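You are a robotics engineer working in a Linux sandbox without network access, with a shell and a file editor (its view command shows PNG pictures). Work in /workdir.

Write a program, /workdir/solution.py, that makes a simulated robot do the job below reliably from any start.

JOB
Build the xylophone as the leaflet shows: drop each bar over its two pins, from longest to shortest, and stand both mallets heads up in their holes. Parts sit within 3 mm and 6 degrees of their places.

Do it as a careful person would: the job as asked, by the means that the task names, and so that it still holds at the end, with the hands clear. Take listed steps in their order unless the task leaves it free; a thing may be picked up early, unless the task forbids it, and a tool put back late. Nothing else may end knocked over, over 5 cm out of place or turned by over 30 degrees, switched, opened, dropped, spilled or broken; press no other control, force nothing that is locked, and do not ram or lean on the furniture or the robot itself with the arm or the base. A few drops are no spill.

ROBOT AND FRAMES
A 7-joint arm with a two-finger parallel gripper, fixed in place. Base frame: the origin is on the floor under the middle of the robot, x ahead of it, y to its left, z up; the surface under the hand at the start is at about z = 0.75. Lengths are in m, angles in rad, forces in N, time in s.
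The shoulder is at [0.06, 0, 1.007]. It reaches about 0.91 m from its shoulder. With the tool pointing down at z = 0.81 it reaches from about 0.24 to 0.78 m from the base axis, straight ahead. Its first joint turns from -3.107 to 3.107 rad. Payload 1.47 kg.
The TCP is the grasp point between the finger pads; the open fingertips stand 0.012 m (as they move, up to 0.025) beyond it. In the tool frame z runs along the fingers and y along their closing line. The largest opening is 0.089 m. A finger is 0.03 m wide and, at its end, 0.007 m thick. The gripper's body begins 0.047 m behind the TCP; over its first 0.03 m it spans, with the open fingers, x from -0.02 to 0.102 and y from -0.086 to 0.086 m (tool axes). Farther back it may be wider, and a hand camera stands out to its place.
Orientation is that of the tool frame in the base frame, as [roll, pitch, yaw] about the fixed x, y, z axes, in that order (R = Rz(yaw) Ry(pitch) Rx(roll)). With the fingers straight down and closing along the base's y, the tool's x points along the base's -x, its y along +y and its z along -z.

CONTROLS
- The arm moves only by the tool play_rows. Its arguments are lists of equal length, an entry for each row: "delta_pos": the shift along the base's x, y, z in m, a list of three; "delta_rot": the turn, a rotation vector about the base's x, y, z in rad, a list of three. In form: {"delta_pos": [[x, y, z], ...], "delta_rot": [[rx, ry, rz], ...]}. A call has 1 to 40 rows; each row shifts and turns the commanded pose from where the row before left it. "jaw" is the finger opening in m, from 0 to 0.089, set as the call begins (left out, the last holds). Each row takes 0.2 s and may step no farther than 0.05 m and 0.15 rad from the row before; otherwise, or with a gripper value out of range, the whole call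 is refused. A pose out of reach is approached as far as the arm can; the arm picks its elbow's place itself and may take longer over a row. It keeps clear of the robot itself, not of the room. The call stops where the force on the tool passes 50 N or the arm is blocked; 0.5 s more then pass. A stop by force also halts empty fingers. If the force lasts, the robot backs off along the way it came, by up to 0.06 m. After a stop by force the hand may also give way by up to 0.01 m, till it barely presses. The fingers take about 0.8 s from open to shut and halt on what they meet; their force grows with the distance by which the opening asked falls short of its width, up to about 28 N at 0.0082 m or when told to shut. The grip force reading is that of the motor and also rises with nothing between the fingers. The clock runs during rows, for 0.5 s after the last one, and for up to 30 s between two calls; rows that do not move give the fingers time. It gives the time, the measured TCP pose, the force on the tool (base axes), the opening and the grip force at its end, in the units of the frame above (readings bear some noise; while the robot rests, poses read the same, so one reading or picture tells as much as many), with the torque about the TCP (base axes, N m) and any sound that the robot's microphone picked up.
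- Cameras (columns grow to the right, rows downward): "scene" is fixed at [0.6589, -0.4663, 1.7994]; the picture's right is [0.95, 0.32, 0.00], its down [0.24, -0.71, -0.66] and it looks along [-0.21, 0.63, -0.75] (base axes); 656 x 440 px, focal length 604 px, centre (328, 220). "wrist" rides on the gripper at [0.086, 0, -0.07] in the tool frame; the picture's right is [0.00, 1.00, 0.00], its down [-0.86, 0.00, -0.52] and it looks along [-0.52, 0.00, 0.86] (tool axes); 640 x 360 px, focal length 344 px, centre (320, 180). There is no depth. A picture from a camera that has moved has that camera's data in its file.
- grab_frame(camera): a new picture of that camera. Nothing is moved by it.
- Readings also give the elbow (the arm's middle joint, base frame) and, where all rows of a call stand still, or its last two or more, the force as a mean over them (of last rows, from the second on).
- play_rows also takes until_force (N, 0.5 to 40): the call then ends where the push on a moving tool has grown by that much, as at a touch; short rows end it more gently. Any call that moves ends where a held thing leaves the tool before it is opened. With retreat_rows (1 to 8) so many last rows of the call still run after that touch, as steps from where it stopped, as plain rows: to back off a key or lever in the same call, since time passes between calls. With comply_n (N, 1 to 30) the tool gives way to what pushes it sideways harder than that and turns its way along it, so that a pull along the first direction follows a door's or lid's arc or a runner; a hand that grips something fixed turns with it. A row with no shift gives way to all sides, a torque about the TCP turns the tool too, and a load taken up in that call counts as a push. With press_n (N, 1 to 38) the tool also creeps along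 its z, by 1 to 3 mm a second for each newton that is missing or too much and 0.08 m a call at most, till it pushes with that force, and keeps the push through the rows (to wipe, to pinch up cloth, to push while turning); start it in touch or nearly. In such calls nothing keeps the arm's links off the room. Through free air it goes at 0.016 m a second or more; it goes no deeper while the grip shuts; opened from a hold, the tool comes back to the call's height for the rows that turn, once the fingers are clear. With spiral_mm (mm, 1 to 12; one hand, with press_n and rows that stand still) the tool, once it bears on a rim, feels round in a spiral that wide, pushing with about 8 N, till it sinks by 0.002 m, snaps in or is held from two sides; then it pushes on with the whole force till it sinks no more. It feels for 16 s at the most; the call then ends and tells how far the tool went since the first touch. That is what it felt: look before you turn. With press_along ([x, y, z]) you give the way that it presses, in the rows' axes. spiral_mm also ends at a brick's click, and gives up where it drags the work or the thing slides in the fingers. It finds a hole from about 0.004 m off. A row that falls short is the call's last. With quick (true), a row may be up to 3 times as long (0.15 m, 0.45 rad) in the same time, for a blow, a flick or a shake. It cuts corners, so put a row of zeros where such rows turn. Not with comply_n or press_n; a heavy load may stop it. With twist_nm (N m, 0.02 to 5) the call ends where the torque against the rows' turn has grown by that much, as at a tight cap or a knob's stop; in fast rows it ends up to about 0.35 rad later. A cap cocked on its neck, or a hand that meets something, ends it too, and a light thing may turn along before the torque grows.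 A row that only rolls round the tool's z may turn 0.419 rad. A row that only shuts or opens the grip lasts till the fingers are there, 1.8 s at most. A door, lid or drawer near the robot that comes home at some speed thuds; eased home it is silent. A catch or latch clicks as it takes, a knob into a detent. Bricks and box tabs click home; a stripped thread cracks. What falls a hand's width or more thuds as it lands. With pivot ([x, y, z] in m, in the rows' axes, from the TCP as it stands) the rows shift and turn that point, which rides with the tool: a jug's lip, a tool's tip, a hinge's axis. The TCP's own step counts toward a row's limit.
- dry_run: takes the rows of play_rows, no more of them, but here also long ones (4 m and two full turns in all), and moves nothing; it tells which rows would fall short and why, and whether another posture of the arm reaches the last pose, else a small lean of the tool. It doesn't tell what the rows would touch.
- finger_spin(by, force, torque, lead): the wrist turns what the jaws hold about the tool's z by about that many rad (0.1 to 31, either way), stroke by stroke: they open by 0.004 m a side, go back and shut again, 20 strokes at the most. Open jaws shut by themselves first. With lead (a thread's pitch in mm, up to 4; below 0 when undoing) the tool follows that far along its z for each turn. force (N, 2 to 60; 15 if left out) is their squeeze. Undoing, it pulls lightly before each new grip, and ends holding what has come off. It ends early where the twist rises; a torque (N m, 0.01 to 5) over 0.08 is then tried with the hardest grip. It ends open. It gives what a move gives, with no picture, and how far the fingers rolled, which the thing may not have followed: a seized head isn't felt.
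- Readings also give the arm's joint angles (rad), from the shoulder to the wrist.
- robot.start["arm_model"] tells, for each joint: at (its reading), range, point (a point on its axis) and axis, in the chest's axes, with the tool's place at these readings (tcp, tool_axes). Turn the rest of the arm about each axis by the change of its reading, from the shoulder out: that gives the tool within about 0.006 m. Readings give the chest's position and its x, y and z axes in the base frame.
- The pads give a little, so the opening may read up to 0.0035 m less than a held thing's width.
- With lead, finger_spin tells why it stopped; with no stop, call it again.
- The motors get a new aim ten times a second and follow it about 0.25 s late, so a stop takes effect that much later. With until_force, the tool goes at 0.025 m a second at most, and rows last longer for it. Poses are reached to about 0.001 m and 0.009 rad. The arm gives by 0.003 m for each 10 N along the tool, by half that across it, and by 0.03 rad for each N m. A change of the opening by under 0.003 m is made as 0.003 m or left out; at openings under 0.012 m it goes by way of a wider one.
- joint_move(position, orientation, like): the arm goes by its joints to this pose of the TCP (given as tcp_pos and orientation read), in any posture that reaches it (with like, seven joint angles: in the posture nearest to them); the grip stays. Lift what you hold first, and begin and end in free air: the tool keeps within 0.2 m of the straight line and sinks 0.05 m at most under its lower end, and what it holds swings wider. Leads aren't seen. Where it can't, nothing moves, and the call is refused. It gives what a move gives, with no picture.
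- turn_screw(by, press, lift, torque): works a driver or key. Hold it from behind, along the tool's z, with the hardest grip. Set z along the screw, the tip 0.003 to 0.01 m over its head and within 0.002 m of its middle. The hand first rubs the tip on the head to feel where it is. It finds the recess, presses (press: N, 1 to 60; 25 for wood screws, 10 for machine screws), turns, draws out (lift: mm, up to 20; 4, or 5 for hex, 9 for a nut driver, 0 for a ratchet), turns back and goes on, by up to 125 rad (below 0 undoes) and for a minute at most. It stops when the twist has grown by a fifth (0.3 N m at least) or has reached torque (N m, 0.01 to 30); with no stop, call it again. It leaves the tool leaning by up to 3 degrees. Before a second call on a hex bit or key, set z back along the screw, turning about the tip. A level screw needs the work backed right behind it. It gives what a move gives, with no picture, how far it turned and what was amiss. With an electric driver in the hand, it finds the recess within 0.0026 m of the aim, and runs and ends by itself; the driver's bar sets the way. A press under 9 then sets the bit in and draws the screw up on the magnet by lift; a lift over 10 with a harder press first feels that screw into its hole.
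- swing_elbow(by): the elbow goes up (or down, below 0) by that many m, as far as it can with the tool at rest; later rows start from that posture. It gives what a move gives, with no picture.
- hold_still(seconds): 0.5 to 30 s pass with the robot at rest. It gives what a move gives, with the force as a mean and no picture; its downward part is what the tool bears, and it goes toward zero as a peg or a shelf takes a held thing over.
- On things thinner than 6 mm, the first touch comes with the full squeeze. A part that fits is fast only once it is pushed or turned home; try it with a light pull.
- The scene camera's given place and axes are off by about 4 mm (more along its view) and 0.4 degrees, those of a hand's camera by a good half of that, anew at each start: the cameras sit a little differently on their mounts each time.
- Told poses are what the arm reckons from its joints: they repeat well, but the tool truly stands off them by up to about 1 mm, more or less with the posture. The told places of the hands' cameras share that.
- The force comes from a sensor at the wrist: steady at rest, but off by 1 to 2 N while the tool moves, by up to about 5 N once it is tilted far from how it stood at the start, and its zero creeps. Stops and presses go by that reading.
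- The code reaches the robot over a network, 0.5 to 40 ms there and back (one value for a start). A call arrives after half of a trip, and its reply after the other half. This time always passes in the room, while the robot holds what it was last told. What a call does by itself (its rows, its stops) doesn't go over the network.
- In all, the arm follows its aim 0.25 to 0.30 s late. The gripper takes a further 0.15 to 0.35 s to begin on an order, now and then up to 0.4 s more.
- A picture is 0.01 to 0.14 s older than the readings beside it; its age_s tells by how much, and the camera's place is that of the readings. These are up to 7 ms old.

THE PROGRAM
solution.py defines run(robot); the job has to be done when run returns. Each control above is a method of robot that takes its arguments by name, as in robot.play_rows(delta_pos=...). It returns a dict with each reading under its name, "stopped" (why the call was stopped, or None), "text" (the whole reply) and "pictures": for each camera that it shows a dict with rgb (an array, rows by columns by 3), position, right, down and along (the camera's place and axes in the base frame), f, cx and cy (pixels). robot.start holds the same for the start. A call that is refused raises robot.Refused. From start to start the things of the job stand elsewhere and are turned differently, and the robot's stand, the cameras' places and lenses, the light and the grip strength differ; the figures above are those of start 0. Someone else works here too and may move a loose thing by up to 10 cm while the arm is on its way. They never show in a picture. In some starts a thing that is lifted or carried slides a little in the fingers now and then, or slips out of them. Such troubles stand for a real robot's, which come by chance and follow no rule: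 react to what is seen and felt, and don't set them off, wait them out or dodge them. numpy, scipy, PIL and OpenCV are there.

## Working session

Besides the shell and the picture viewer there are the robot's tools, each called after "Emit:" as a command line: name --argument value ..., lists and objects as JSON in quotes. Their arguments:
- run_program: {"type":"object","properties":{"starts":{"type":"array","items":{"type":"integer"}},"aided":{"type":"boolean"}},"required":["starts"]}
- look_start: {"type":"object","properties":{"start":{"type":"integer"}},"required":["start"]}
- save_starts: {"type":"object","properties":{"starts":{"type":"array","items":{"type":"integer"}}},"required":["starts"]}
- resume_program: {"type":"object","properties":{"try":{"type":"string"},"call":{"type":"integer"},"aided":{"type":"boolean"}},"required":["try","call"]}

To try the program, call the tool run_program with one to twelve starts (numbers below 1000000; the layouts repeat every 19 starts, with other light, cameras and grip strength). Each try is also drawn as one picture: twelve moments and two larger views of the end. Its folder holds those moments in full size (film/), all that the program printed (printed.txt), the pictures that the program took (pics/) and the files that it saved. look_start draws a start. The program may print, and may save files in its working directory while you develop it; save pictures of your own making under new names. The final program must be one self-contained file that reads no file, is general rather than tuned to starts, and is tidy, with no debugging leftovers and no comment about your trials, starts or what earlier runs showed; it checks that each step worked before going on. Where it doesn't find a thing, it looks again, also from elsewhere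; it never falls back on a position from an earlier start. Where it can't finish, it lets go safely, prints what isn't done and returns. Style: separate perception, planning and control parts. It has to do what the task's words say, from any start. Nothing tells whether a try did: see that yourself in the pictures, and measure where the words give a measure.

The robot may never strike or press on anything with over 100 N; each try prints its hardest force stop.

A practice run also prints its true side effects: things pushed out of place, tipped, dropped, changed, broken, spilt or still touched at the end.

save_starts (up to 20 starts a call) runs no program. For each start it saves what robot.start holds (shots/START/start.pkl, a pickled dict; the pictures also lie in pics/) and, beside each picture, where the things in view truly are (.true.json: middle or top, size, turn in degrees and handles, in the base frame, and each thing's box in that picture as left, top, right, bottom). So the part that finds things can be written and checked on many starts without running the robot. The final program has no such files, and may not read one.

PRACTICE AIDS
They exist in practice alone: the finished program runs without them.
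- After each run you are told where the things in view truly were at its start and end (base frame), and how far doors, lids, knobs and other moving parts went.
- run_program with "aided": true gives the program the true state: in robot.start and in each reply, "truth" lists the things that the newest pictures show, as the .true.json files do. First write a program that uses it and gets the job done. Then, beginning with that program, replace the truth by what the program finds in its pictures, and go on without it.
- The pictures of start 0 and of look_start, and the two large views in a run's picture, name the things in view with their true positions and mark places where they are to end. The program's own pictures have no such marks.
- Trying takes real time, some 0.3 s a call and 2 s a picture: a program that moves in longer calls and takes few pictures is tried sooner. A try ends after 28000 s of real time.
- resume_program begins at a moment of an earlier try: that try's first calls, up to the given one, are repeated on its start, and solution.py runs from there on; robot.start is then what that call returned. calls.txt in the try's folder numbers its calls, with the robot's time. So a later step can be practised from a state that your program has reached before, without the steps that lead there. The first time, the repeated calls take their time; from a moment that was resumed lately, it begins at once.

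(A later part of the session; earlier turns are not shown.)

```bash
cd /workdir && cat src/a_geo.py src/c_plan.py
```

```text
"""Builds the xylophone: eight bars over their pins, longest first, then both mallets.

The parts of this file: geometry, models of the things, perception, planning,
control and the job itself. Lengths are in m, angles in rad, forces in N.
"""
import copy
import itertools
from collections import namedtuple

import cv2
import numpy as np
from scipy.spatial.transform import Rotation

# =============================================================================
# Geometry
# =============================================================================

X, Y, Z = np.eye(3)


def unit(v):
    return v / (np.linalg.norm(v, axis=-1, keepdims=True) + 1e-12)


def turn(vector):
    """The matrix of a rotation vector."""
    return Rotation.from_rotvec(vector).as_matrix()


def turn_vector(matrix):
    return Rotation.from_matrix(matrix).as_rotvec()


def wrap(angle):
    return (angle + np.pi) % (2 * np.pi) - np.pi


def heading(v):
    return np.arctan2(v[1], v[0])


def at_z(point, z):
    return np.array([point[0], point[1], z])


def axes_along(x, up=Z):
    """Axes whose x is the given direction and whose z is as near to `up` as can be."""
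    x = unit(x)
    y = unit(np.cross(up, x))
    return np.column_stack([x, y, np.cross(x, y)])


def tool_axes(yaw, pitch=0.0, roll=0.0):
    """Fingers down, camera toward `yaw`; a positive pitch swings the fingers that way."""
    return turn(yaw * Z) @ turn(np.pi * X) @ turn(pitch * Y) @ turn(roll * X)


def tool_angles(axes):
    """The yaw, pitch and roll that tool_axes takes."""
    yaw, pitch, roll = Rotation.from_matrix(turn(np.pi * X) @ axes).as_euler("ZYX")
    return np.array([-yaw, pitch, roll])


class Pose:
    """Axes R and origin t of one frame in another."""

    def __init__(self, R=np.eye(3), t=(0.0, 0.0, 0.0)):
        self.R, self.t = np.asarray(R, float), np.asarray(t, float)

    def __matmul__(self, other):
        return Pose(self.R @ other.R, self.place(other.t))

    def inverse(self):
        return Pose(self.R.T, -self.t @ self.R)

    def place(self, points):
        return np.asarray(points) @ self.R.T + self.t

    def local(self, points):
        return (np.asarray(points) - self.t) @ self.R

    def shifted(self, shift):
        return Pose(self.R, self.t + shift)

    def nudged(self, step):
        """Shifted by step[:3] and turned by step[3:], both in its own axes."""
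        return self @ Pose(turn(step[3:]), step[:3])

    def offset(self, other):
        """The step that nudges this pose onto the other."""
        return np.r_[self.local(other.t), turn_vector(self.R.T @ other.R)]

    @property
    def tilt(self):
        return np.arccos(min(1.0, abs(self.R[2, 2])))


class Box:
    """A solid between two corners that are given in the axes of a pose."""

    def __init__(self, low, high, pose=Pose()):
        self.pose = pose @ Pose(t=np.add(low, high) / 2)
        self.half = np.abs(np.subtract(high, low)) / 2

    def at(self, pose):
        return Box(-self.half, self.half, pose @ self.pose)

    def grown(self, margin):
        return Box(-self.half - margin, self.half + margin, self.pose)

    def distance(self, points):
        """How far the points lie outside; below zero inside."""
        beyond = np.abs(self.pose.local(points)) - self.half
        return np.linalg.norm(np.maximum(beyond, 0), axis=-1) + np.minimum(beyond.max(-1), 0)

    def hides(self, eye, points):
        start = self.pose.local(eye)
        way = self.pose.local(points) - start + 1e-12
        first, second = (-self.half - start) / way, (self.half - start) / way
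        enter, leave = np.minimum(first, second).max(-1), np.maximum(first, second).min(-1)
        return (enter < leave) & (enter < 0.99) & (leave > 0)

    def points(self, spacing):
        """A grid of points over its faces."""
        grid = itertools.product(*(np.linspace(-1, 1, 2 + int(2 * h / spacing)) for h in self.half))
        return self.pose.place([self.half * p for p in grid if np.abs(p).max() == 1])


# =============================================================================
# Models of the things
# =============================================================================

TABLE_Z = 0.75

# Outline samples: where they lie, which way the edge runs, the way from the darker to the
# brighter side (zero where that is open), and the part of the thing that they belong to.
Edges = namedtuple("Edges", "point along brighter part")


def line_edges(part, start, end, brighter=(0, 0, 0), spacing=0.005):
    start, end = np.asarray(start, float), np.asarray(end, float)
    count = max(2, int(np.linalg.norm(end - start) / spacing))
    share = (np.arange(count)[:, None] + 0.5) / count
    return Edges(start + share * (end - start), np.tile(unit(end - start), (count, 1)),
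                 np.tile(brighter, (count, 1)), np.full(count, part))


def ring_edges(part, centre, radius, dark_inside=False, axes=np.eye(3), span=np.pi, count=20):
    angle = (np.arange(count)[:, None] + 0.5) / count * 2 * span - span
    out = np.cos(angle) * axes[:, 0] + np.sin(angle) * axes[:, 1]
    return Edges(centre + radius * out, np.cross(axes[:, 2], out), out * dark_inside,
                 np.full(count, part))


def join(pieces):
    return Edges(*(np.concatenate(column) for column in zip(*pieces)))


class Bar:
    """Origin in the middle of the top face, x along the bar, z up."""

    WIDTH, THICKNESS, HOLE_RADIUS = 0.028, 0.012, 0.0031
    MIDDLE, GRIP_WIDTH = 0 * X, WIDTH

    def __init__(self, colour, hue, hue_slack, length):
        self.colour, self.hue, self.hue_slack, self.length = colour, hue, hue_slack, length
        self.name = colour + " bar"
        self.node = 0.276 * length
        self.holes = np.array([-self.node * X, self.node * X])
        self.solids = [Box((-length / 2, -self.WIDTH / 2, -self.THICKNESS),
                           (length / 2, self.WIDTH / 2, 0))]
        self.screens = []

    def edges(self, eye):
        pieces = [ring_edges("hole", hole, self.HOLE_RADIUS) for hole in self.holes]
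        half = np.array([self.length, self.WIDTH, 0]) / 2
        for part, out, along in (("side", Y, X), ("side", -Y, X), ("end", X, Y), ("end", -X, Y)):
            middle, run = half * out, (half - 0.002) * along
            slant = unit(eye - middle) @ out
            depths = [0.0] if slant < 0 else [1.0] if slant < 0.2 else [0.0, 1.0]
            for depth in depths:
                edge = middle - depth * self.THICKNESS * Z
                pieces.append(line_edges(part, edge - run, edge + run, spacing=0.004))
        return join(pieces)


class BarOnEdge(Bar):
    """A bar that stands on a narrow side, so that its holes don't show from above."""

    WIDTH, THICKNESS, GRIP_WIDTH = Bar.THICKNESS, Bar.WIDTH, Bar.THICKNESS

    def __init__(self, bar):
        super().__init__(bar.colour, bar.hue, bar.hue_slack, bar.length)
        self.holes = []


class Mallet:
    """Origin at the tip of the shaft, x from the head to the tip."""

    name = "mallet"
    LENGTH, SHAFT_RADIUS, HEAD_RADIUS, TIP_RADIUS = 0.170, 0.005, 0.012, 0.003
    SHAFT = LENGTH - 2 * HEAD_RADIUS
    HEAD = -(LENGTH - HEAD_RADIUS) * X
    MIDDLE, GRIP_WIDTH = -LENGTH / 2 * X, 2 * SHAFT_RADIUS
    solids = [Box((-SHAFT, -SHAFT_RADIUS, -SHAFT_RADIUS), (0, SHAFT_RADIUS, SHAFT_RADIUS)),
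              Box(HEAD - HEAD_RADIUS, HEAD + HEAD_RADIUS)]
    screens = []

    def edges(self, eye):
        across = unit(np.cross(X, eye))
        pieces = [line_edges("shaft", side - 0.005 * X, side - (self.SHAFT - 0.004) * X, spacing=0.003)
                  for side in (self.SHAFT_RADIUS * across, -self.SHAFT_RADIUS * across)]
        rim = np.cross(across, X) * np.sign(-eye[0])
        pieces.append(ring_edges("tip", 0 * X, self.TIP_RADIUS, span=0.8, count=8,
                                 axes=np.column_stack([rim, np.cross(X, rim), X])))
        sight = unit(eye - self.HEAD)
        pieces.append(ring_edges("head", self.HEAD, self.HEAD_RADIUS, span=2.4, count=24,
                                 axes=axes_along(np.cross(sight, np.cross(sight, X)), sight)))
        return join(pieces)


BARS = [Bar(*colour, length=0.170 - 0.007 * k) for k, colour in enumerate(
    [("red", 3, 22), ("orange", 24, 22), ("yellow", 46, 22), ("green", 109, 32),
     ("teal", 175, 32), ("blue", 224, 32), ("purple", 286, 38), ("pink", 335, 34)])]
MALLET = Mallet()


class Socket:
    """A mallet's hole; the origin is in the middle of its rim."""

    RADIUS, DEPTH = 0.00565, 0.036
    screens = []

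    def edges(self, eye, centre=0 * X):
        return ring_edges("socket", centre, self.RADIUS, dark_inside=True)


SOCKET = Socket()


class Frame:
    """Origin on the table under its middle, x toward the mallets' block, z up."""

    name = "frame"
    FIRST_PIN, PIN_PITCH, PIN_RADIUS, PIN_TOP = -0.1595, 0.040, 0.0019, 0.065
    FELT_BOTTOM, FELT_TOP, FELT_HALF_WIDTH = 0.0424, 0.045, 0.0048
    BLOCK = (0.1455, 0.1975, 0.052, 0.048)       # from x, to x, half width, top
    PLATE = (-0.1955, -0.1855, 0.0673, 0.0545)
    SOCKET_X, SOCKET_Y = 0.1745, 0.026

    def __init__(self):
        self.sockets = [np.array([self.SOCKET_X, y, self.BLOCK[3]])
                        for y in (-self.SOCKET_Y, self.SOCKET_Y)]
        self.pins = [self.seat(bar).place(hole) * (1, 1, 0) for bar in BARS for hole in bar.holes]
        self.screens = [Box((x0, -half, 0), (x1, half, top)) for x0, x1, half, top in (self.BLOCK, self.PLATE)]
        self.solids = self.screens + [Box(pin - self.PIN_RADIUS, pin + self.PIN_RADIUS + 0.063 * Z)
                                      for pin in self.pins]
        for side in (-1, 1):
            start, end = self.rail(side, self.PLATE[1]), self.rail(side, self.BLOCK[0])
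            self.solids.append(Box((0, -0.0065, 0), (np.linalg.norm(end - start), 0.0065, self.FELT_TOP),
                                   Pose(axes_along(end - start), start)))

    def seat(self, bar):
        """The pose of a bar that lies over its pins."""
        x = self.FIRST_PIN + self.PIN_PITCH * BARS.index(bar)
        return Pose(turn(np.pi / 2 * Z), (x, 0, self.FELT_TOP + bar.THICKNESS))

    def stand(self, socket):
        """The pose of a mallet that stands in a socket."""
        return Pose(turn(np.pi / 2 * Y), self.sockets[socket] - SOCKET.DEPTH * Z)

    def rail(self, side, x):
        """The point on the table under the middle line of a rail."""
        narrowing = (BARS[1].node - BARS[0].node) / self.PIN_PITCH
        return np.array([x, side * (BARS[0].node + narrowing * (x - self.FIRST_PIN)), 0])

    def edges(self, eye):
        pieces = [SOCKET.edges(eye, socket) for socket in self.sockets]
        for part, (x0, x1, half, top) in (("block", self.BLOCK), ("plate", self.PLATE)):
            corners = np.array([(x0, -half, top), (x1, -half, top), (x1, half, top), (x0, half, top)])
            for start, end in zip(corners, np.roll(corners, 1, axis=0)):
                trim = 0.003 * unit(end - start)
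                pieces.append(line_edges(part, start + trim, end - trim, spacing=0.004))
        for side, out in itertools.product((-1, 1), repeat=2):
            start, end = (self.rail(side, x) + out * self.FELT_HALF_WIDTH * Y for x in (-0.178, 0.138))
            faces_eye = np.cross(end - start, eye - start)[2] * out > 0
            height = (self.FELT_BOTTOM if faces_eye else self.FELT_TOP) * Z
            pieces.append(line_edges("felt", start + height, end + height, out * Y, spacing=0.006))
        for pin in self.pins:
            across = self.PIN_RADIUS * unit(np.cross(Z, eye - pin))
            pieces += [line_edges("pin", foot + 0.047 * Z, foot + 0.061 * Z, spacing=0.0034)
                       for foot in (pin - across, pin + across)]
        return join(pieces)


FRAME = Frame()

# A loose part as it lies.
Part = namedtuple("Part", "model pose")

# What goes where, in the order of the leaflet; the poses are given in the frame's axes.
Slot = namedtuple("Slot", "name model pose")
SLOTS = ([Slot(bar.name, bar, FRAME.seat(bar)) for bar in BARS]
         + [Slot(f"mallet {socket + 1}", MALLET, FRAME.stand(socket)) for socket in (0, 1)])


class Hand:
    """The gripper's shape in the tool frame."""

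    OPEN, FINGER_THICKNESS = 0.089, 0.007
    LEAST_MARGIN = 0.05     # of a mallet's tip in the wrist camera's picture
    CAMERA = Pose(np.column_stack([Y, unit(np.array([-0.86, 0, -0.52])), unit(np.array([-0.52, 0, 0.86]))]),
                  (0.086, 0, -0.07))
    BODY = [Box((-0.02, -0.06, -0.08), (0.03, 0.06, -0.047)),
            Box((-0.06, -0.06, -0.26), (0.05, 0.06, -0.09)),
            Box((0.06, -0.025, -0.11), (0.102, 0.025, -0.055))]
    BALLS = np.array([(0, -0.05, -0.015, 0.04), (0, 0.05, -0.015, 0.04), (0, 0, -0.1, 0.06),     # centre, radius
                      (0, 0, -0.18, 0.06), (0.085, 0, -0.08, 0.04)])

    @classmethod
    def view_margin(cls, point):
        """The angle by which a point in front of the fingers stays inside the wrist camera's picture."""
        seen = cls.CAMERA.local(point)
        return 0.48 - abs(np.arctan2(seen[1], seen[2]))

    @staticmethod
    def tip(jaw):
        """How far the fingertips stand beyond the TCP."""
        return np.interp(jaw, (0.028, 0.04, 0.06, 0.089), (0.025, 0.024, 0.021, 0.012))

    @classmethod
    def fingers(cls, jaw):
        tip = cls.tip(jaw)
        taper = ((0.0085, 0, 0.004), (0.0115, 0.004, 0.01), (0.016, 0.01, 0.03), (0.026, 0.03, tip + 0.047))
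        return [Box((-0.015, side * jaw / 2, tip - start), (0.015, side * (jaw / 2 + thickness), tip - end))
                for side in (-1, 1) for thickness, start, end in taper]

    @classmethod
    def lowest(cls, tool, jaw):
        """The height of the fingertips' lowest corner."""
        span = jaw / 2 + cls.FINGER_THICKNESS
        return tool.place(list(itertools.product((-0.015, 0.015), (-span, span), [cls.tip(jaw)])))[:, 2].min()


def solids_at(model, pose):
    return [box.at(pose) for box in model.solids]


def core(model, pose):
    """Points a little under the surface of a bar or of a mallet's shaft."""
    return model.solids[0].at(pose).grown(-0.003).points(0.01)


def is_free(model, pose, obstacles):
    """Whether a part can lie at that pose: its core is neither in the table nor in one of the obstacles."""
    points = core(model, pose)
    return points[:, 2].min() > TABLE_Z - 0.006 and all(box.distance(points).min() > 0 for box in obstacles)


# =============================================================================
# Planning
# =============================================================================

SAFE_Z = 1.05           # the hand passes over everything on the table
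CARRY_Z = 0.885         # a bar in the hand passes over the pins

# A way for the tool: poses up to free air, the pose and posture of a move by the joints, if any, poses from there on.
Way = namedtuple("Way", "kind before halt after")


def steps_through(start, poses, step=0.045):
    """Poses on straight lines through the given ones, no farther apart than a row may go."""
< truncated lines 373-514 >
... count = int(np.ceil(max(0.0, z - tool.t[2]) / 0.09))
        return [tool] + [self.raised(tool, height) for height in np.linspace(tool.t[2], z, count + 1)[1:]]

    def route(self, start, twist, goal, z):
        """Poses from start to goal: up to z, round the base without overturning the last joint, down."""
        if np.linalg.norm((goal.t - start.t)[:2]) + 0.1 * np.linalg.norm(start.offset(goal)[3:]) < 0.01:
            return steps_through(start, [goal])
        up, down = self.climb(start, z), self.climb(goal, z)[::-1]
        first, last = (np.r_[self.bearing(pose.t), min(self.INNER, self.radius(pose.t)), pose.t[2], tool_angles(pose.R)]
                       for pose in (up[-1], down[0]))
        goal_joints = self.joints(goal)
        goal_twist = wrap(last[0] - last[3]) if goal_joints is None else goal_joints[6]
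        yaw = first[3] + last[0] - first[0] - (goal_twist - twist)
        last[3] = yaw + wrap(last[3] - yaw)
        change = np.abs(last - first)
        count = 1 + int(max((self.INNER * change[0] + change[1] + change[2]) / 0.04, change[3:].sum() / 0.13))
        swing = [Pose(tool_axes(*angles), at_z(self.shoulder + radius * turn(bearing * Z)[:, 0], height))
                 for bearing, radius, height, *angles in np.linspace(first, last, count + 1)]
        if change[0] + change[3:].sum() < 0.6:
            swing = steps_through(up[-1], down[:1])[:-1]
        return steps_through(start, up + [self.raised(pose, z) for pose in swing] + down)

    def trouble(self, joints, poses):
        """A cost for following the poses from this posture; it is infinite where the arm would fall short."""
        cost, ease = 0.0, self.ease(joints)
        least = min(-0.3, ease - 0.1)
        for pose in poses:
            before, joints = joints, self.converge(joints, pose)
            ease = -np.inf if joints is None else self.ease(joints)
            if ease < least:
                return np.inf
            cost += max(0.0, 1 - ease) ** 2 + ramp(np.abs(joints - before).max(), 0.4, 0.9)
        return cost + 4 * max(0.0, 1 - ease)

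    def way(self, start, joints, goal, z, onward, barred):
        """The easiest way to the goal and the poses onward from it that isn't of a barred kind, or None.

        If need be, it halts in free air to swing the elbow.
        """
        direct, onward = self.route(start, joints[6], goal, z), steps_through(goal, onward, 0.025)
        best, least = Way(None, [], None, direct), self.trouble(joints, direct + onward) - 1.0
        ahead = np.clip(self.bearing(start.t), -1.4, 1.4)
        front = Pose(tool_axes(ahead), at_z(self.shoulder + 0.42 * turn(ahead * Z)[:, 0], SAFE_Z))
        for detour, (stop, halt, extra) in enumerate(((start, start, 0), (front, front, 1), (front, goal, 6), (start, goal, 8))):
            if least <= extra:
                break
            stop, halt = self.raised(stop, SAFE_Z), self.raised(halt, SAFE_Z)
            before = self.route(start, joints[6], stop, SAFE_Z)
            cost = extra + self.trouble(joints, before)
            for aside in self.ELBOW_SWINGS:
                posture = self.posture(halt, aside) if cost < least and (detour, aside) not in barred else None
                if posture is not None and self.ease(posture) >= 1:
                    after = self.route(halt, posture[6], goal, z)
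                    total = cost + self.trouble(posture, after + onward)
                    if total < least:
                        best, least = Way((detour, aside), before, (halt, posture), after), total
        return best if least < np.inf else None

    def swing(self, joints, tool, posture):
        """(Pose, posture) stops for a move by the joints, so that the tool keeps its height on the way."""
        stops = []
        for between in np.linspace(joints, posture, 2 + int(np.abs(posture - joints).max() / 0.8))[1:-1]:
            pose, points, axes = self.forward(between)
            lift = np.cross(axes, pose.t - points)[:, 2]
            between = between + lift * max(0.0, SAFE_Z - pose.t[2]) / (lift @ lift)
            stops.append((self.forward(between)[0], between))
        return stops + [(tool, posture)]


def tool_pose(reading):
    return Pose(Rotation.from_euler("xyz", reading["orientation"]).as_matrix(), reading["tcp_pos"])


def looking_at(target, yaw, pitch, distance, aside=0.0):
    """The tool pose from which the wrist camera sees the target at that distance."""
    axes = tool_axes(yaw, pitch)
    return Pose(axes, target - axes @ Hand.CAMERA.place((aside, -0.13 * distance, distance)))


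def look_pose(reach, target, distance, aside=0.0, lowest=0.0):
    """A reachable pose that looks down on the target, with the TCP no lower than `lowest`."""
    pitches = (0.35, 0.5, 0.65, 0.8, 0.95, 0.1, -0.15) if reach.radius(target) > 0.34 else (0.1, -0.15, 0.35)
    for swing, pitch in itertools.product((0, 0.6, 1.2), pitches):
        for farther in np.arange(0, 0.3, 0.02):
            tool = looking_at(target, reach.bearing(target) + swing, pitch, distance + farther, aside)
            if tool.t[2] >= lowest:
                break
        if reach.radius(tool.t) > 0.23 and reach.joints(tool) is not None:
            return tool
    return None


def plan_order(reach, frame):
    """The slots in the leaflet's order; of the sockets the far one comes first, to be out of the way."""
    return SLOTS[:len(BARS)] + sorted(SLOTS[len(BARS):], key=lambda slot: -reach.radius(frame.place(slot.pose.t)))


def hand_points(jaw):
    """Points on the fingers, and on the rest of the hand."""
    return (np.vstack([box.points(0.008) for box in Hand.fingers(jaw)]),
            np.vstack([box.points(0.02) for box in Hand.BODY]))


def clearance(points, obstacles):
    return min([box.distance(points).min() for box in obstacles] + [0.1])


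def near(obstacles, point, within):
    return [box for box in obstacles if box.distance(point) < within]


Grasp = namedtuple("Grasp", "tool jaw depth")      # depth: how far the fingertips go down the part's sides
APPROACH, LEAST_DEPTH = 0.05, 0.004


def backed_off(tool, by=APPROACH):
    return tool.shifted(-by * tool.R[:, 2])


def fingertips(tool):
    return tool.place(Hand.tip(0.0) * Z)


def grasp_options(candidates, obstacles, shunned):
    """Turns (cost, grasp) candidates into options; they cost more if tight, or within a shunned (point, radius)."""
    points = {}
    for cost, grasp in candidates:
        if grasp.jaw not in points:
            points[grasp.jaw] = hand_points(grasp.jaw)
        fingers, body = (np.vstack([grasp.tool.place(part), backed_off(grasp.tool).place(part)])
                         for part in points[grasp.jaw])
        room = clearance(fingers, near(obstacles, grasp.tool.t, 0.07))
        body_room = min(clearance(body, obstacles), body[:, 2].min() - LYING_Z - 0.012)
        if room > -0.001 and body_room > 0.002:
            again = sum(np.linalg.norm((fingertips(grasp.tool) - point)[:2]) < radius for point, radius in shunned)
            yield (cost + 4 * ramp(room, 0.003, -0.001) + 2 * ramp(body_room, 0.015, 0.002) + 3 * again,
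                   (grasp.tool, backed_off(grasp.tool)), grasp)


def sunk(axes, point, floor, jaw, depth, normal):
    """The tool over a point, its fingertips `depth` past it but above the floor; and the depth left."""
    corners = np.array([(x, 0, Hand.tip(0.0)) for x in (-0.015, 0.015)]) @ axes.T
    way, slope = axes[:, 2], -axes[:, 2] @ normal
    full = (depth + (corners @ normal).min()) / slope
    allowed = min(full, (floor - min(Hand.lowest(Pose(axes, point), gap) for gap in (jaw, jaw / 2))) / way[2])
    return Pose(axes, point + allowed * way), depth - (full - allowed) * slope


def plan_bar_grasp(reach, bar, pose, obstacles, shunned, twists):
    """Across the bar near its middle, square to it unless reach or room forbid that.

    With a twist the closing fingers turn the bar on the spot.
    """
    floor = solids_at(bar, pose)[0].points(1.0)[:, 2].min() + 0.0008
    pitches = (0, 0.15, 0.3, 0.42, 0.54, 0.66, -0.2)
    places = (-0.008, -0.019, -0.03, -0.045, 0.005, 0.018, 0.03, 0.007 - bar.length / 2)
    candidates = []
    for flip, twist in itertools.product((0, np.pi), twists):
        lying = pose.nudged(np.r_[0, 0, 0, 0, 0, flip])
        roll = np.arcsin(lying.R[2, 1])
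        if abs(roll) < 0.07:        # less than a picture tells
            lying = lying.nudged(np.r_[0, 0, 0, -roll, 0, 0])
        skews = [0.0] + ([-roll * share for share in (0.35, 0.7, 1.0)] if abs(roll) > 0.15 else [-0.15, 0.15])
        for skew, pitch, along, gap in itertools.product(skews, pitches, places, (0.012, 0.005)):
            axes = lying.R @ turn(skew * X) @ tool_axes(twist, pitch)
            width = (bar.WIDTH * np.cos(skew) + bar.THICKNESS * abs(np.sin(skew))) / np.cos(twist)
            jaw = round(width + 0.03 * abs(np.tan(twist)) + gap, 4)
            centre = lying.place((along, -bar.THICKNESS / 2 * np.tan(skew), 0))
            tool, depth = sunk(axes, centre, floor, jaw, 0.011, lying.R @ turn(skew * X)[:, 2])
            if depth > LEAST_DEPTH:
                candidates.append((2 * abs(pitch) + 40 * abs(along + 0.008) + 3 * (skew != 0) + 4 * abs(skew) + 3 * abs(twist)
                                   + 300 * (0.011 - depth) + 0.3 * (gap < 0.01), Grasp(tool, jaw, depth)))
    return reach.best(grasp_options(candidates, near(obstacles, pose.t, 0.25), shunned))


def plan_mallet_grasp(reach, pose, obstacles, shunned, any_way):
    """Mid-shaft with the hand leaning over the head, so that it leans as far the other way at the socket.

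    Taken any way, the mallet is only fit to be laid elsewhere.
    """
    floor = max(pose.place(MALLET.HEAD)[2] - MALLET.HEAD_RADIUS - 0.003, TABLE_Z + 0.0005)
    lying = Pose(axes_along(pose.R[:, 0]), pose.t)
    yaws, pitches = ((0, np.pi), (0, 0.25, -0.25, 0.5)) if any_way else ((0,), (0.8, 0.7, 0.6, 0.9))
    candidates = []
    for spin, yaw, pitch, from_tip, jaw in itertools.product(
            (0, -0.2, 0.2, -0.4, 0.4), yaws, pitches, (0.1, 0.09, 0.11, 0.08), (0.026, 0.018)):
        spun = lying.nudged(np.r_[0, 0, 0, spin, 0, 0])
        pinched = lying.place(-(from_tip - 0.015 * (not any_way)) * X)
        tool, depth = sunk(spun.R @ tool_axes(yaw, pitch), pinched, floor, jaw, 0.015, spun.R[:, 2])
        margin = 1.0 if any_way else Hand.view_margin(tool.local(pose.t))
        if depth > LEAST_DEPTH and margin > Hand.LEAST_MARGIN + 0.02:
            candidates.append((3 * abs(spin) + 4 * abs(pitch - pitches[0]) + 30 * abs(from_tip - 0.1) + 0.3 * (jaw < 0.02)
                               + 2 * ramp(margin, 0.17, 0.07) + 200 * (0.015 - depth), Grasp(tool, jaw, depth)))
    return reach.best(grasp_options(candidates, near(obstacles, pose.t, 0.35), shunned))


def plan_grasp(reach, model, pose, obstacles, shunned):
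    if model is MALLET:
        return (plan_mallet_grasp(reach, pose, obstacles, shunned, any_way=False)
                or plan_mallet_grasp(reach, pose, obstacles, shunned, any_way=True))
    return (plan_bar_grasp(reach, model, pose, obstacles, shunned, twists=(0,))
            or plan_bar_grasp(reach, model, pose, obstacles, shunned, twists=(-0.3, 0.3, -0.6, 0.6)))


def squared(model, in_hand):
    """A part's pose in the hand once the pads have centred it and turned it square to them."""
    centre = model.solids[0].pose.t
    square = Pose(axes_along(in_hand.R[:, 0] * (1, 0, 1), -Z))
    return square.shifted(in_hand.place(centre) * (1, 0, 1) - square.place(centre))


# Where an insertion is tried, from the measured place.
TRIAL_OFFSETS = 0.0012 * np.array([0 * X, 0 * X, X, -X, Y, -Y, 0 * X])


def plan_bar_place(reach, seat, in_hand, obstacles):
    """Which way round the bar goes down: the seat's pose for it."""
    body = hand_points(Bar.WIDTH)[1]
    options = []
    for goal in (seat, seat.nudged(np.r_[0, 0, 0, 0, 0, np.pi])):
        tool = goal @ in_hand.inverse()
        room = clearance(tool.place(body), obstacles)
        if room > 0:
            options.append((3 * ramp(room, 0.01, 0), (tool, tool.shifted(0.035 * Z)), goal))
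    return reach.best(options)


def release_height(tool, seat):
    """How far over its seat a bar is let go, so that the fingers stay out of the narrow gaps."""
    return np.clip(seat.t[2] - 0.003 - Hand.lowest(tool, Bar.WIDTH), 0, 0.013)


def plan_mallet_place(reach, stand, in_hand, obstacles):
    """From which side the hand stands the mallet up: the stand's pose for it.

    The hand stays on the robot's side of the socket, where the room is known to be free.
    """
    points = np.vstack(hand_points(0.03))
    options = []
    for spin in np.radians(np.arange(0, 360, 10)):
        goal = stand.nudged(np.r_[0, 0, 0, spin, 0, 0])
        tool = goal @ in_hand.inverse()
        away = backed_off(tool, 0.07)
        sweep = [pose.shifted(up * Z) for pose in (tool, away) for up in (0, 0.04, 0.08, 0.12)]
        room = min(clearance(pose.place(points), obstacles) for pose in sweep)
        leaning_out = -unit(tool.R[:, 2] * (1, 1, 0)) @ reach.outward(stand.t)
        if room > 0.003:
            options.append((3 * ramp(room, 0.02, 0.003) + 5 * ramp(leaning_out, -0.4, 0.6),
                            (tool, away, tool.shifted(0.1 * Z)), goal))
    return reach.best(options)


def plan_righting(reach, head, lean):
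    """The tool pose at which the fingertips close on a mallet's head along its lean."""
    options = []
    for side, pitch, roll in itertools.product((-1, 1), (0, 0.25, -0.25, 0.5, -0.5), (0, 0.2, -0.2, 0.35, -0.35)):
        axes = tool_axes(heading(lean) + side * np.pi / 2, pitch, roll)
        tool = Pose(axes, head - (Hand.tip(0.03) - 0.005) * axes[:, 2])
        options.append((abs(pitch) + 3 * abs(roll), (tool, backed_off(tool, 0.03)), tool))
    return reach.best(options)


def plan_place(reach, model, place, in_hand, obstacles):
    return (plan_mallet_place if model is MALLET else plan_bar_place)(reach, place, in_hand, obstacles)


def plan_lay_down(reach, places, model, in_hand, obstacles):
    """The tool pose that lays a part where it is easy to take. A bar on edge is tipped, so that it falls flat."""
    points = np.vstack(hand_points(0.045))
    height, rolls = (0.026, (-0.65, 0.65)) if isinstance(model, BarOnEdge) else (Bar.THICKNESS, (0,))
    options = []
    for place, flip, roll in itertools.product(places, (0, np.pi), rolls):
        lying = place.nudged(np.r_[0, 0, height, 0, 0, flip])
        tool = lying @ Pose(turn(roll * X)) @ Pose(t=-model.MIDDLE) @ in_hand.inverse()
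        handy = (0.3 < reach.radius(place.t) < 0.66 and reach.bearing(place.t) < 1.9
                 and lying.R[:, 0] @ reach.outward(place.t) > -0.3)
        if handy and clearance(tool.place(points), obstacles) > 0.005:
            options.append((5 * abs(reach.radius(place.t) - 0.47), (tool, tool.shifted(0.1 * Z)), tool))
    return reach.best(options)
```

```bash
cd /workdir && cat src/e_job.py
```

```text
# =============================================================================
# The job
# =============================================================================

ATTEMPTS = 8


class Workshop:
    """Finds the frame and the loose parts, and remembers where they were last seen."""

    def __init__(self, arm):
        self.arm, self.reach = arm, arm.reach
        self.frame = None
        self.loose_bars = {}
        self.filled = []
        self.finds = []     # the places at which parts have lain

    def set_filled(self, slots):
        self.filled = slots
        self.reach.heads = [(self.frame @ slot.pose).place(MALLET.HEAD) for slot in slots if slot.model is MALLET]

    @property
    def travel_z(self):
        tall = self.arm.load is MALLET or any(slot.model is MALLET for slot in self.filled)
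        return SAFE_Z if tall else CARRY_Z

    @property
    def low_z(self):
        """The least height for a close look."""
        return max(CARRY_Z, self.travel_z - 0.08)

    def built(self, frame=None):
        """The solids of the bars and mallets that are in their places."""
        return [box for slot in self.filled for box in solids_at(slot.model, (frame or self.frame) @ slot.pose)]

    def obstacles(self):
        return (solids_at(FRAME, self.frame) + self.built()
                + [box for bar, pose in self.loose_bars.items() for box in solids_at(bar, pose)])

    def view_from(self, tool):
        """The wrist camera's view from a pose, or None if the arm doesn't get there."""
        if tool is None:
            return None
        load = self.arm.load
        try:
            self.arm.travel(tool, max(self.travel_z, min(SAFE_Z, tool.t[2])), **({} if load else {"jaw": Hand.OPEN}))
        except self.arm.setbacks:
            if load is not self.arm.load:
                raise
            return None
        return self.arm.wrist_view()

    def survey(self, targets):
        """Looks at each target from a safe height; yields the target and the view."""
        seen = []
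        for target in targets:
            if all(np.linalg.norm(target - other) > 0.05 for other in seen):
                seen.append(target)
                view = self.view_from(look_pose(self.reach, target, 0.3, lowest=SAFE_Z))
                if view is not None:
                    yield target, view

    def all_around(self, bearing, radii=(0.42, 0.68)):
        """Targets that cover what the arm can reach, from a bearing outward."""
        for swing, radius in itertools.product((0, 0.45, -0.45, 0.9, -0.9, 1.35, -1.35), radii):
            if abs(bearing + swing) < 2.6:
                yield at_z(self.reach.shoulder + radius * turn((bearing + swing) * Z)[:, 0], LYING_Z)

    # ---- the frame ----

    def frame_in(self, view, centre, radius, least):
        """The frame's pose, if at least that share of its outline is to be seen."""
        guesses = ([self.frame] if self.frame else []) + frame_guesses(view, centre, radius, self.filled)
        fits = [fit_frame(guess, [view.behind(self.built(guess))]) for guess in guesses]
        shares = [support(FRAME, pose, [view.behind(self.built(pose))])["all"] for pose in fits]
        note("frame", np.array(shares))
        return fits[int(np.argmax(shares))] if max(shares, default=0) > least else None

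    def frame_hints(self):
        """Where to look for the frame: where it was, where the scene camera shows it, all around."""
        if self.frame is not None:
            yield self.frame.t
        for target in self.all_around(0.6):
            pose = self.frame_in(self.arm.scene_view(), self.reach.shoulder, 0.9, 0.4)
            if pose is not None:
                yield pose.t
            yield target

    def find_frame(self):
        for target, view in self.survey(self.frame_hints()):
            pose = self.frame_in(view.behind(self.arm.load_solids()), target, 0.4, 0.62)
            if pose is not None:
                self.frame = pose
                return
        raise Setback("the frame isn't to be seen")

    def frame_views(self, lowest, distance):
        """Views of the frame with the hand turned three ways."""
        for swing, pitch in ((1.5, 0), (0, 0.5), (-1.5, 0)):
            target = self.frame.place(0.045 * Z)
            tool = looking_at(target, self.reach.bearing(target) + swing, pitch, distance)
            view = self.view_from(self.reach.raised(tool, lowest))
            if view is not None:
                yield view

    def calibrate(self):
        """Learns how the wrist camera sits on its mount."""
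        views = [*self.frame_views(CARRY_Z, 0.26), *itertools.islice(self.frame_views(CARRY_Z - 0.01, 0.17), 1)]
        frame, mount_error, shares = calibrate_mount(self.frame, views)
        note("calibrated", frame, Pose().offset(mount_error), shares)
        if len(shares) < 3 or min(shares) < 0.45:
            raise Setback("the views of the frame don't agree")
        self.frame, self.arm.mount_error = frame, mount_error

    def track_frame(self, view, hidden=()):
        """Refines the frame's pose from a near view; tells whether it still stands there."""
        pose = follow_frame(self.frame, view.behind([*self.built(), *hidden]))
        note("track", pose and self.frame.offset(pose), support(FRAME, pose or self.frame, [view.behind([*self.built(), *hidden])]))
        self.frame = pose or self.frame
        return pose is not None

    def around(self, slot, view):
        """The view with the block and the other mallet in the way of the slot's part."""
        others = [box for other in self.filled if other is not slot and other.model is MALLET
                  for box in solids_at(MALLET, self.frame @ other.pose)]
        return view.behind([FRAME.screens[0].at(self.frame), *others], 0)

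    def sits(self, slot, view):
        """Whether the view shows the slot's part in its place."""
        return shows_in_place(self.around(slot, view), slot.model, self.frame @ slot.pose)

    def missing(self, slots):
        """Those of the slots whose parts aren't seen in their places from any side."""
        self.find_frame()
        for view in self.frame_views(SAFE_Z, 0.38):
            self.track_frame(view)
            slots = [slot for slot in slots if not self.sits(slot, view)]
            if not slots:
                break
        return slots

    def leans(self):
        """For each standing mallet, how far its head is off upright."""
        middle = self.frame.place((FRAME.SOCKET_X, 0, 0.1))
        views = [self.view_from(look_pose(self.reach, middle, 0.24, aside, SAFE_Z)) for aside in (0.08, -0.08)]
        views = [view for view in views if view and self.track_frame(view)]
        if not views:
            raise Setback("the mallets aren't to be seen")
        return [(slot, lean_of([self.around(slot, view) for view in views], self.frame @ slot.pose))
                for slot in self.filled if slot.model is MALLET]

    # ---- loose parts ----

    def part_hints(self, model, last_seen):
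        """Where to look for a part: where it was, where the scene camera shows its like, all around."""
        yield from (at_z(point, LYING_Z) for point in last_seen)
        for others in (self.finds[-2:], [self.frame.place(FRAME.PIN_TOP * Z)]):
            yield from self.scene_hints(model) + others
        yield from self.finds + [pose.t for pose in self.loose_bars.values()]
        yield from self.all_around(self.reach.bearing(self.frame.t))

    def scene_hints(self, model):
        """Where the scene camera seems to show a part. Of two mallets, the one by the sockets has to go first."""
        scene, centre = self.arm.scene_view(), at_z(self.frame.t, LYING_Z)
        if model is not MALLET:
            return [pose.t for pose in bar_guesses(scene, model, centre, 0.65)[:2]]
        places = [pose.place(MALLET.MIDDLE) for pose in mallet_guesses(scene, centre, 0.65, 0.003)[:3]]
        loose = len(SLOTS) - len(self.filled)
        return sorted(places[:loose], key=lambda place: -self.frame.local(place)[0]) + places[loose:]

    def locate(self, model, last_seen):
        """A loose part with its exact pose. The hand goes low only where the part is known to be."""
        known = self.loose_bars.pop(model, None)
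        part = known and self.measure(model, known.t, self.low_z)
        if part:
            return part
        for target, view in self.survey(self.part_hints(model, last_seen + ([known.t] if known else []))):
            for lead in leads(view, model, target):
                rough = self.measure(model, lead, SAFE_Z)
                if rough:
                    return self.measure(model, rough.pose.place(model.MIDDLE), self.low_z) or rough
        raise Setback("it isn't to be seen")

    def measure(self, model, target, lowest):
        """The part if two views of the place show it; other bars there are noted."""
        views = [self.view_from(look_pose(self.reach, target, 0.24, aside, lowest)) for aside in (0.05, -0.05)]
        if None in views:
            return None
        if model is MALLET:
            note("measure", model.name, target, lowest, (mallet_from_two_views(views, target, self.obstacles()) or [0, None])[1])
            return mallet_from_two_views(views, target, self.obstacles())
        found = bars_from_two_views(views, target, set(BARS) - {slot.model for slot in self.filled})
        pose = found.pop(model, None)
        self.loose_bars.update(found)
        note("measure", model.name, target, lowest, pose)
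        return Part(model, pose) if pose else bar_by_outline(views, target, model, self.obstacles())


class Builder:
    """Takes the parts one by one to their places and checks each."""

    def __init__(self, robot):
        self.arm = Arm(robot)
        self.reach = self.arm.reach
        self.shop = Workshop(self.arm)
        self.last_seen = []     # where the part of this step has been
        self.shunned = []       # (point, radius) of the places where it has been reached for
        self.taken_at = None    # the tool pose at which it was last gripped
        self.brought = False    # whether it has been over its place

    def build(self):
        """Fills the slots in their order, then looks the work over and mends it."""
        shop = self.shop
        if not self.persist("finding the frame", self.get_ready):
            return
        for _ in range(2):
            for slot in plan_order(self.reach, shop.frame):
                if slot not in shop.filled and not self.persist(slot.name, self.fill, slot):
                    return
            self.persist("looking it over", self.look_over)
            if len(shop.filled) == len(SLOTS):
                self.persist("setting the mallets upright", self.right_mallets)
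                return

    def persist(self, name, step, *arguments):
        """Tries a step till it works; tells whether it did."""
        self.last_seen, self.shunned, self.taken_at, self.brought = [], [], None, False
        for _ in range(ATTEMPTS):
            try:
                step(*arguments)
                print(f"{name}: done")
                return True
            except self.arm.setbacks as setback:
                print(f"{name}: {setback}")
                if self.taken_at:
                    self.last_seen.insert(0, self.arm.pose.t)
                self.free_hand()
        return False

    def get_ready(self):
        self.shop.find_frame()
        self.shop.calibrate()

    def look_over(self):
        missing = self.shop.missing(self.shop.filled)
        self.shop.set_filled([slot for slot in self.shop.filled if slot not in missing])

    def fill(self, slot):
        """Fetches the slot's part and puts it in, unless an earlier attempt has left it there."""
        shop = self.shop
        if not self.brought or shop.missing([slot]):
            self.brought = False
            part = shop.locate(slot.model, self.last_seen)
            if not is_at(*part, shop.frame @ slot.pose):
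                self.take(*part)
                (self.stand_mallet if slot.model is MALLET else self.lay_bar)(slot)
        shop.set_filled(shop.filled + [slot])

    # ---- taking and putting down ----

    def take(self, model, pose):
        """Grips a loose part and lifts it."""
        arm, shop = self.arm, self.shop
        self.last_seen = [pose.place(model.MIDDLE)]
        shop.finds += self.last_seen
        for _ in range(3):
            grasp = plan_grasp(self.reach, model, pose, shop.obstacles(), self.shunned)
            if grasp is None:
                raise Setback("there is no way to grip it")
            note("grasp", model.name, pose, np.degrees(tool_angles(grasp.tool.R)), grasp.jaw, grasp.tool.t, grasp.depth)
            arm.travel(backed_off(grasp.tool), shop.travel_z, [grasp.tool], jaw=grasp.jaw)
            now = still_there(arm.wrist_view(), model, pose)
            if now is None:
                raise Setback("it has been moved")
            if self.reach_down(now @ pose.inverse() @ grasp.tool, grasp.depth):
                self.taken_at = arm.aim
                arm.grip(model, now)
                note("gripped", arm.jaw, now.offset(arm.load_pose))
                return arm.move(arm.aim.shifted(0.02 * Z), step=0.01)
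        raise Setback("the fingers meet something beside it")

    def reach_down(self, tool, depth):
        """Brings the open fingers down beside a part; tells whether they got deep enough to grip it."""
        arm = self.arm
        self.shunned.append((fingertips(tool), 0.009))
        if not (arm.feel(backed_off(tool, 0.02), step=0.005) or arm.feel(tool, step=0.002)):
            return True
        note("touched", arm.pose.local(tool.t))
        if depth - arm.pose.local(tool.t)[2] > LEAST_DEPTH - 0.001:
            arm.move(arm.aim.shifted(0.0005 * Z))
            return True
        self.shunned.append((fingertips(tool), 0.035))
        arm.move(backed_off(tool))
        return False

    def free_hand(self):
        """Lays down what the hand holds, and takes the hand up."""
        arm = self.arm
        for attempt in range(3):
            try:
                if arm.load:
                    self.lay_down(self.bare_spot() if attempt == 0 else None)
                elif arm.pose.t[2] < CARRY_Z:
                    arm.release(0.005)
                arm.rise(self.shop.travel_z)
                return
            except arm.setbacks as setback:
                print(f"putting down: {setback}")

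    def bare_spot(self):
        """A tool pose that lays the load on bare table, or None."""
        arm, shop = self.arm, self.shop
        for target, view in shop.survey(shop.all_around(self.reach.bearing(self.taken_at.t), (0.48,))):
            tool = plan_lay_down(self.reach, bare_places(view.behind(arm.load_solids(), 0.005), target),
                                 arm.load, arm.in_hand, shop.obstacles())
            if tool is not None:
                return tool
        return None

    def lay_down(self, tool):
        """Lowers the load at that tool pose, or else where it was taken, till it touches; lets go."""
        arm, tool = self.arm, tool or self.taken_at
        arm.travel(tool.shifted((0.1 if arm.load is MALLET else 0.05) * Z), self.shop.travel_z, [tool])
        arm.feel(tool.shifted(-0.008 * Z), force=2.5, step=0.003)
        arm.release(0.012)
        self.last_seen = [tool.t]
        arm.move(backed_off(arm.aim, 0.03), step=0.01)

    def see_load(self):
        """Measures how the load sits in the fingers; gives the view."""
        arm = self.arm
        view = arm.wrist_view()
        held = held_part(view, arm.load, arm.load_pose, arm.pose)
        if held is None:
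            raise Setback("it has shifted too far in the fingers")
        note("held", arm.load_pose.offset(held), support(arm.load, held, [view]))
        arm.load_pose = held
        return view

    def line_up(self, slot, height):
        """Brings the load that high over its slot and looks at both; gives the pose that it is to have."""
        arm, shop = self.arm, self.shop
        for _ in range(3):
            goal = plan_place(self.reach, slot.model, shop.frame @ slot.pose, arm.in_hand, shop.obstacles())
            if goal is None:
                raise Setback("its place is out of reach")
            note("place", np.degrees(tool_angles(arm.tool_for(goal).R)))
            place, hover = shop.frame.inverse() @ goal, arm.tool_for(goal).shifted(height * Z)
            step = arm.aim.offset(hover)
            if np.linalg.norm(step[:3]) > 0.025 or np.linalg.norm(step[3:]) > 0.3:
                arm.travel(self.reach.raised(hover, shop.travel_z), shop.travel_z, [hover, arm.tool_for(goal)])
            self.brought = True
            if arm.feel(hover, force=6, step=0.005):
                note("touched on the way down", arm.pose.t - hover.t)
                arm.move(arm.aim.shifted(0.012 * Z))
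            if shop.track_frame(self.see_load(), arm.load_solids()):
                return shop.frame @ place
            shop.find_frame()
        raise Setback("the frame isn't where it was seen")

    # ---- bars ----

    def lay_bar(self, slot):
        arm, shop = self.arm, self.shop
        if arm.load is not slot.model:
            raise Setback("it stood on edge and has to be laid flat")
        if abs(arm.jaw - Bar.WIDTH) > 0.0012:
            raise Setback("it sits askew in the fingers")
        if not any(self.thread_bar(slot, offset) for offset in TRIAL_OFFSETS):
            raise Setback("it doesn't go over its pins")
        arm.release(0.005)
        arm.move(arm.aim.shifted(0.02 * Z), step=0.01)
        arm.rise(arm.aim.t[2] + 0.06)
        view = arm.wrist_view()
        shop.track_frame(view, solids_at(slot.model, shop.frame @ slot.pose))
        if not shop.sits(slot, view):
            raise Setback("it doesn't lie on its seat")

    def thread_bar(self, slot, offset):
        """Lowers the bar over its pins; tells whether both have gone into the holes."""
        arm, pins = self.arm, FRAME.PIN_TOP - FRAME.FELT_TOP
        seat = self.line_up(slot, pins + 0.012)
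        tool = arm.tool_for(seat).shifted(offset)
        end = tool.shifted(release_height(tool, seat) * Z)
        arm.feel(tool.shifted((pins + 0.005) * Z), end, force=4)
        note("lowered", arm.pose.t - end.t, end.t[2] - tool.t[2], arm.reading["contact_force"])
        if arm.pose.t[2] - end.t[2] < 0.003:
            held = held_part(arm.wrist_view(), arm.load, arm.load_pose, arm.pose)
            note("down", held and arm.load_pose.offset(held))
            if held is None or held.tilt < 0.1:
                return True
        arm.move(tool.shifted((pins + 0.012) * Z), step=0.01)
        return False

    # ---- mallets ----

    def stand_mallet(self, slot):
        arm, shop = self.arm, self.shop
        if Hand.view_margin(arm.in_hand.t) < Hand.LEAST_MARGIN:
            raise Setback("it has to be laid down and taken anew")
        if not any(self.sink_mallet(slot, 0.6 * offset) for offset in TRIAL_OFFSETS):
            raise Setback("it doesn't go into its hole")
        arm.release(0.02)
        arm.move(backed_off(arm.aim, 0.07), step=0.015)
        view = arm.wrist_view()
        shop.track_frame(view, solids_at(MALLET, shop.frame @ slot.pose))
        arm.rise(SAFE_Z)
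        if not shop.sits(slot, view):
            raise Setback("it doesn't stand in its hole")

    def sink_mallet(self, slot, offset):
        """Lowers the mallet into its socket; tells whether it is well inside."""
        arm = self.arm
        stand = self.touch_block(self.line_up(slot, SOCKET.DEPTH + 0.012))
        tool = arm.tool_for(stand).shifted(offset)
        arm.move(arm.aim.shifted(0.004 * Z), tool.shifted((SOCKET.DEPTH + 0.004) * Z), step=0.005)
        arm.feel(tool.shifted(0.006 * Z), force=8)
        if arm.pose.t[2] - tool.t[2] < 0.008:
            arm.feel(tool.shifted(-0.004 * Z), force=4, step=0.001)
        note("lowered", arm.pose.t - tool.t, arm.reading["contact_force"])
        if arm.pose.t[2] - tool.t[2] < SOCKET.DEPTH / 2:
            return True
        arm.move(tool.shifted((SOCKET.DEPTH + 0.012) * Z), step=0.01)
        return False

    def touch_block(self, stand):
        """Rests the tip beside the socket, where one picture shows just how far apart they are.

        Gives the pose of the mallet in that socket.
        """
        arm, rim = self.arm, stand.t + SOCKET.DEPTH * Z
        across = unit(arm.tool_for(stand).R[:, 1] * (1, 1, 0))
        outward = rim - self.shop.frame.place(FRAME.SOCKET_X * X)
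        beside = arm.tool_for(stand).shifted(np.copysign(0.014, across @ outward) * across + SOCKET.DEPTH * Z)
        if not arm.feel(beside.shifted(0.009 * Z), step=0.004):
            if not arm.feel(beside.shifted(-0.01 * Z), step=0.001):
                raise Setback("its tip doesn't meet the block")
        note("probe", arm.pose.t - beside.t)
        view = arm.wrist_view()
        held = held_part(view, MALLET, arm.load_pose, arm.pose)
        note("at the touch", held and arm.load_pose.offset(held))
        note("by the touch", arm.load_pose.offset(with_tip_at_height(held or arm.load_pose, view, rim[2], arm.pose)))
        arm.load_pose = with_tip_at_height(held or arm.load_pose, view, rim[2], arm.pose)
        return stand.shifted(socket_centre(view.behind(arm.load_solids(), 0), rim) - rim)

    def right_mallets(self):
        """Brings a mallet that leans in its socket upright, by closing the fingers round its head."""
        arm, shop = self.arm, self.shop
        for _ in range(3):
            slot, lean = max(shop.leans(), key=lambda entry: np.linalg.norm(entry[1]))
            if np.linalg.norm(lean) < 0.003:
                return
            tool = plan_righting(self.reach, (shop.frame @ slot.pose).place(MALLET.HEAD), lean)
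            if tool is None:
                break
            arm.travel(backed_off(tool, 0.03), SAFE_Z, [tool], jaw=0.046)
            if not arm.feel(tool):
                arm.set_jaw(2 * MALLET.HEAD_RADIUS + 0.001)
                arm.set_jaw(0.036)
            arm.move(backed_off(tool, 0.03), step=0.01)
            arm.rise(SAFE_Z)
        print("A mallet leans a little in its hole.")


def run(robot):
    builder = Builder(robot)
    try:
        builder.build()
    except Exception as error:
        note(__import__("traceback").format_exc())
        print(f"Stopped by an error: {error!r}")
    builder.free_hand()
    undone = [slot.name for slot in SLOTS if slot not in builder.shop.filled]
    print("Not done: " + ", ".join(undone) if undone else "The xylophone is built.")
```

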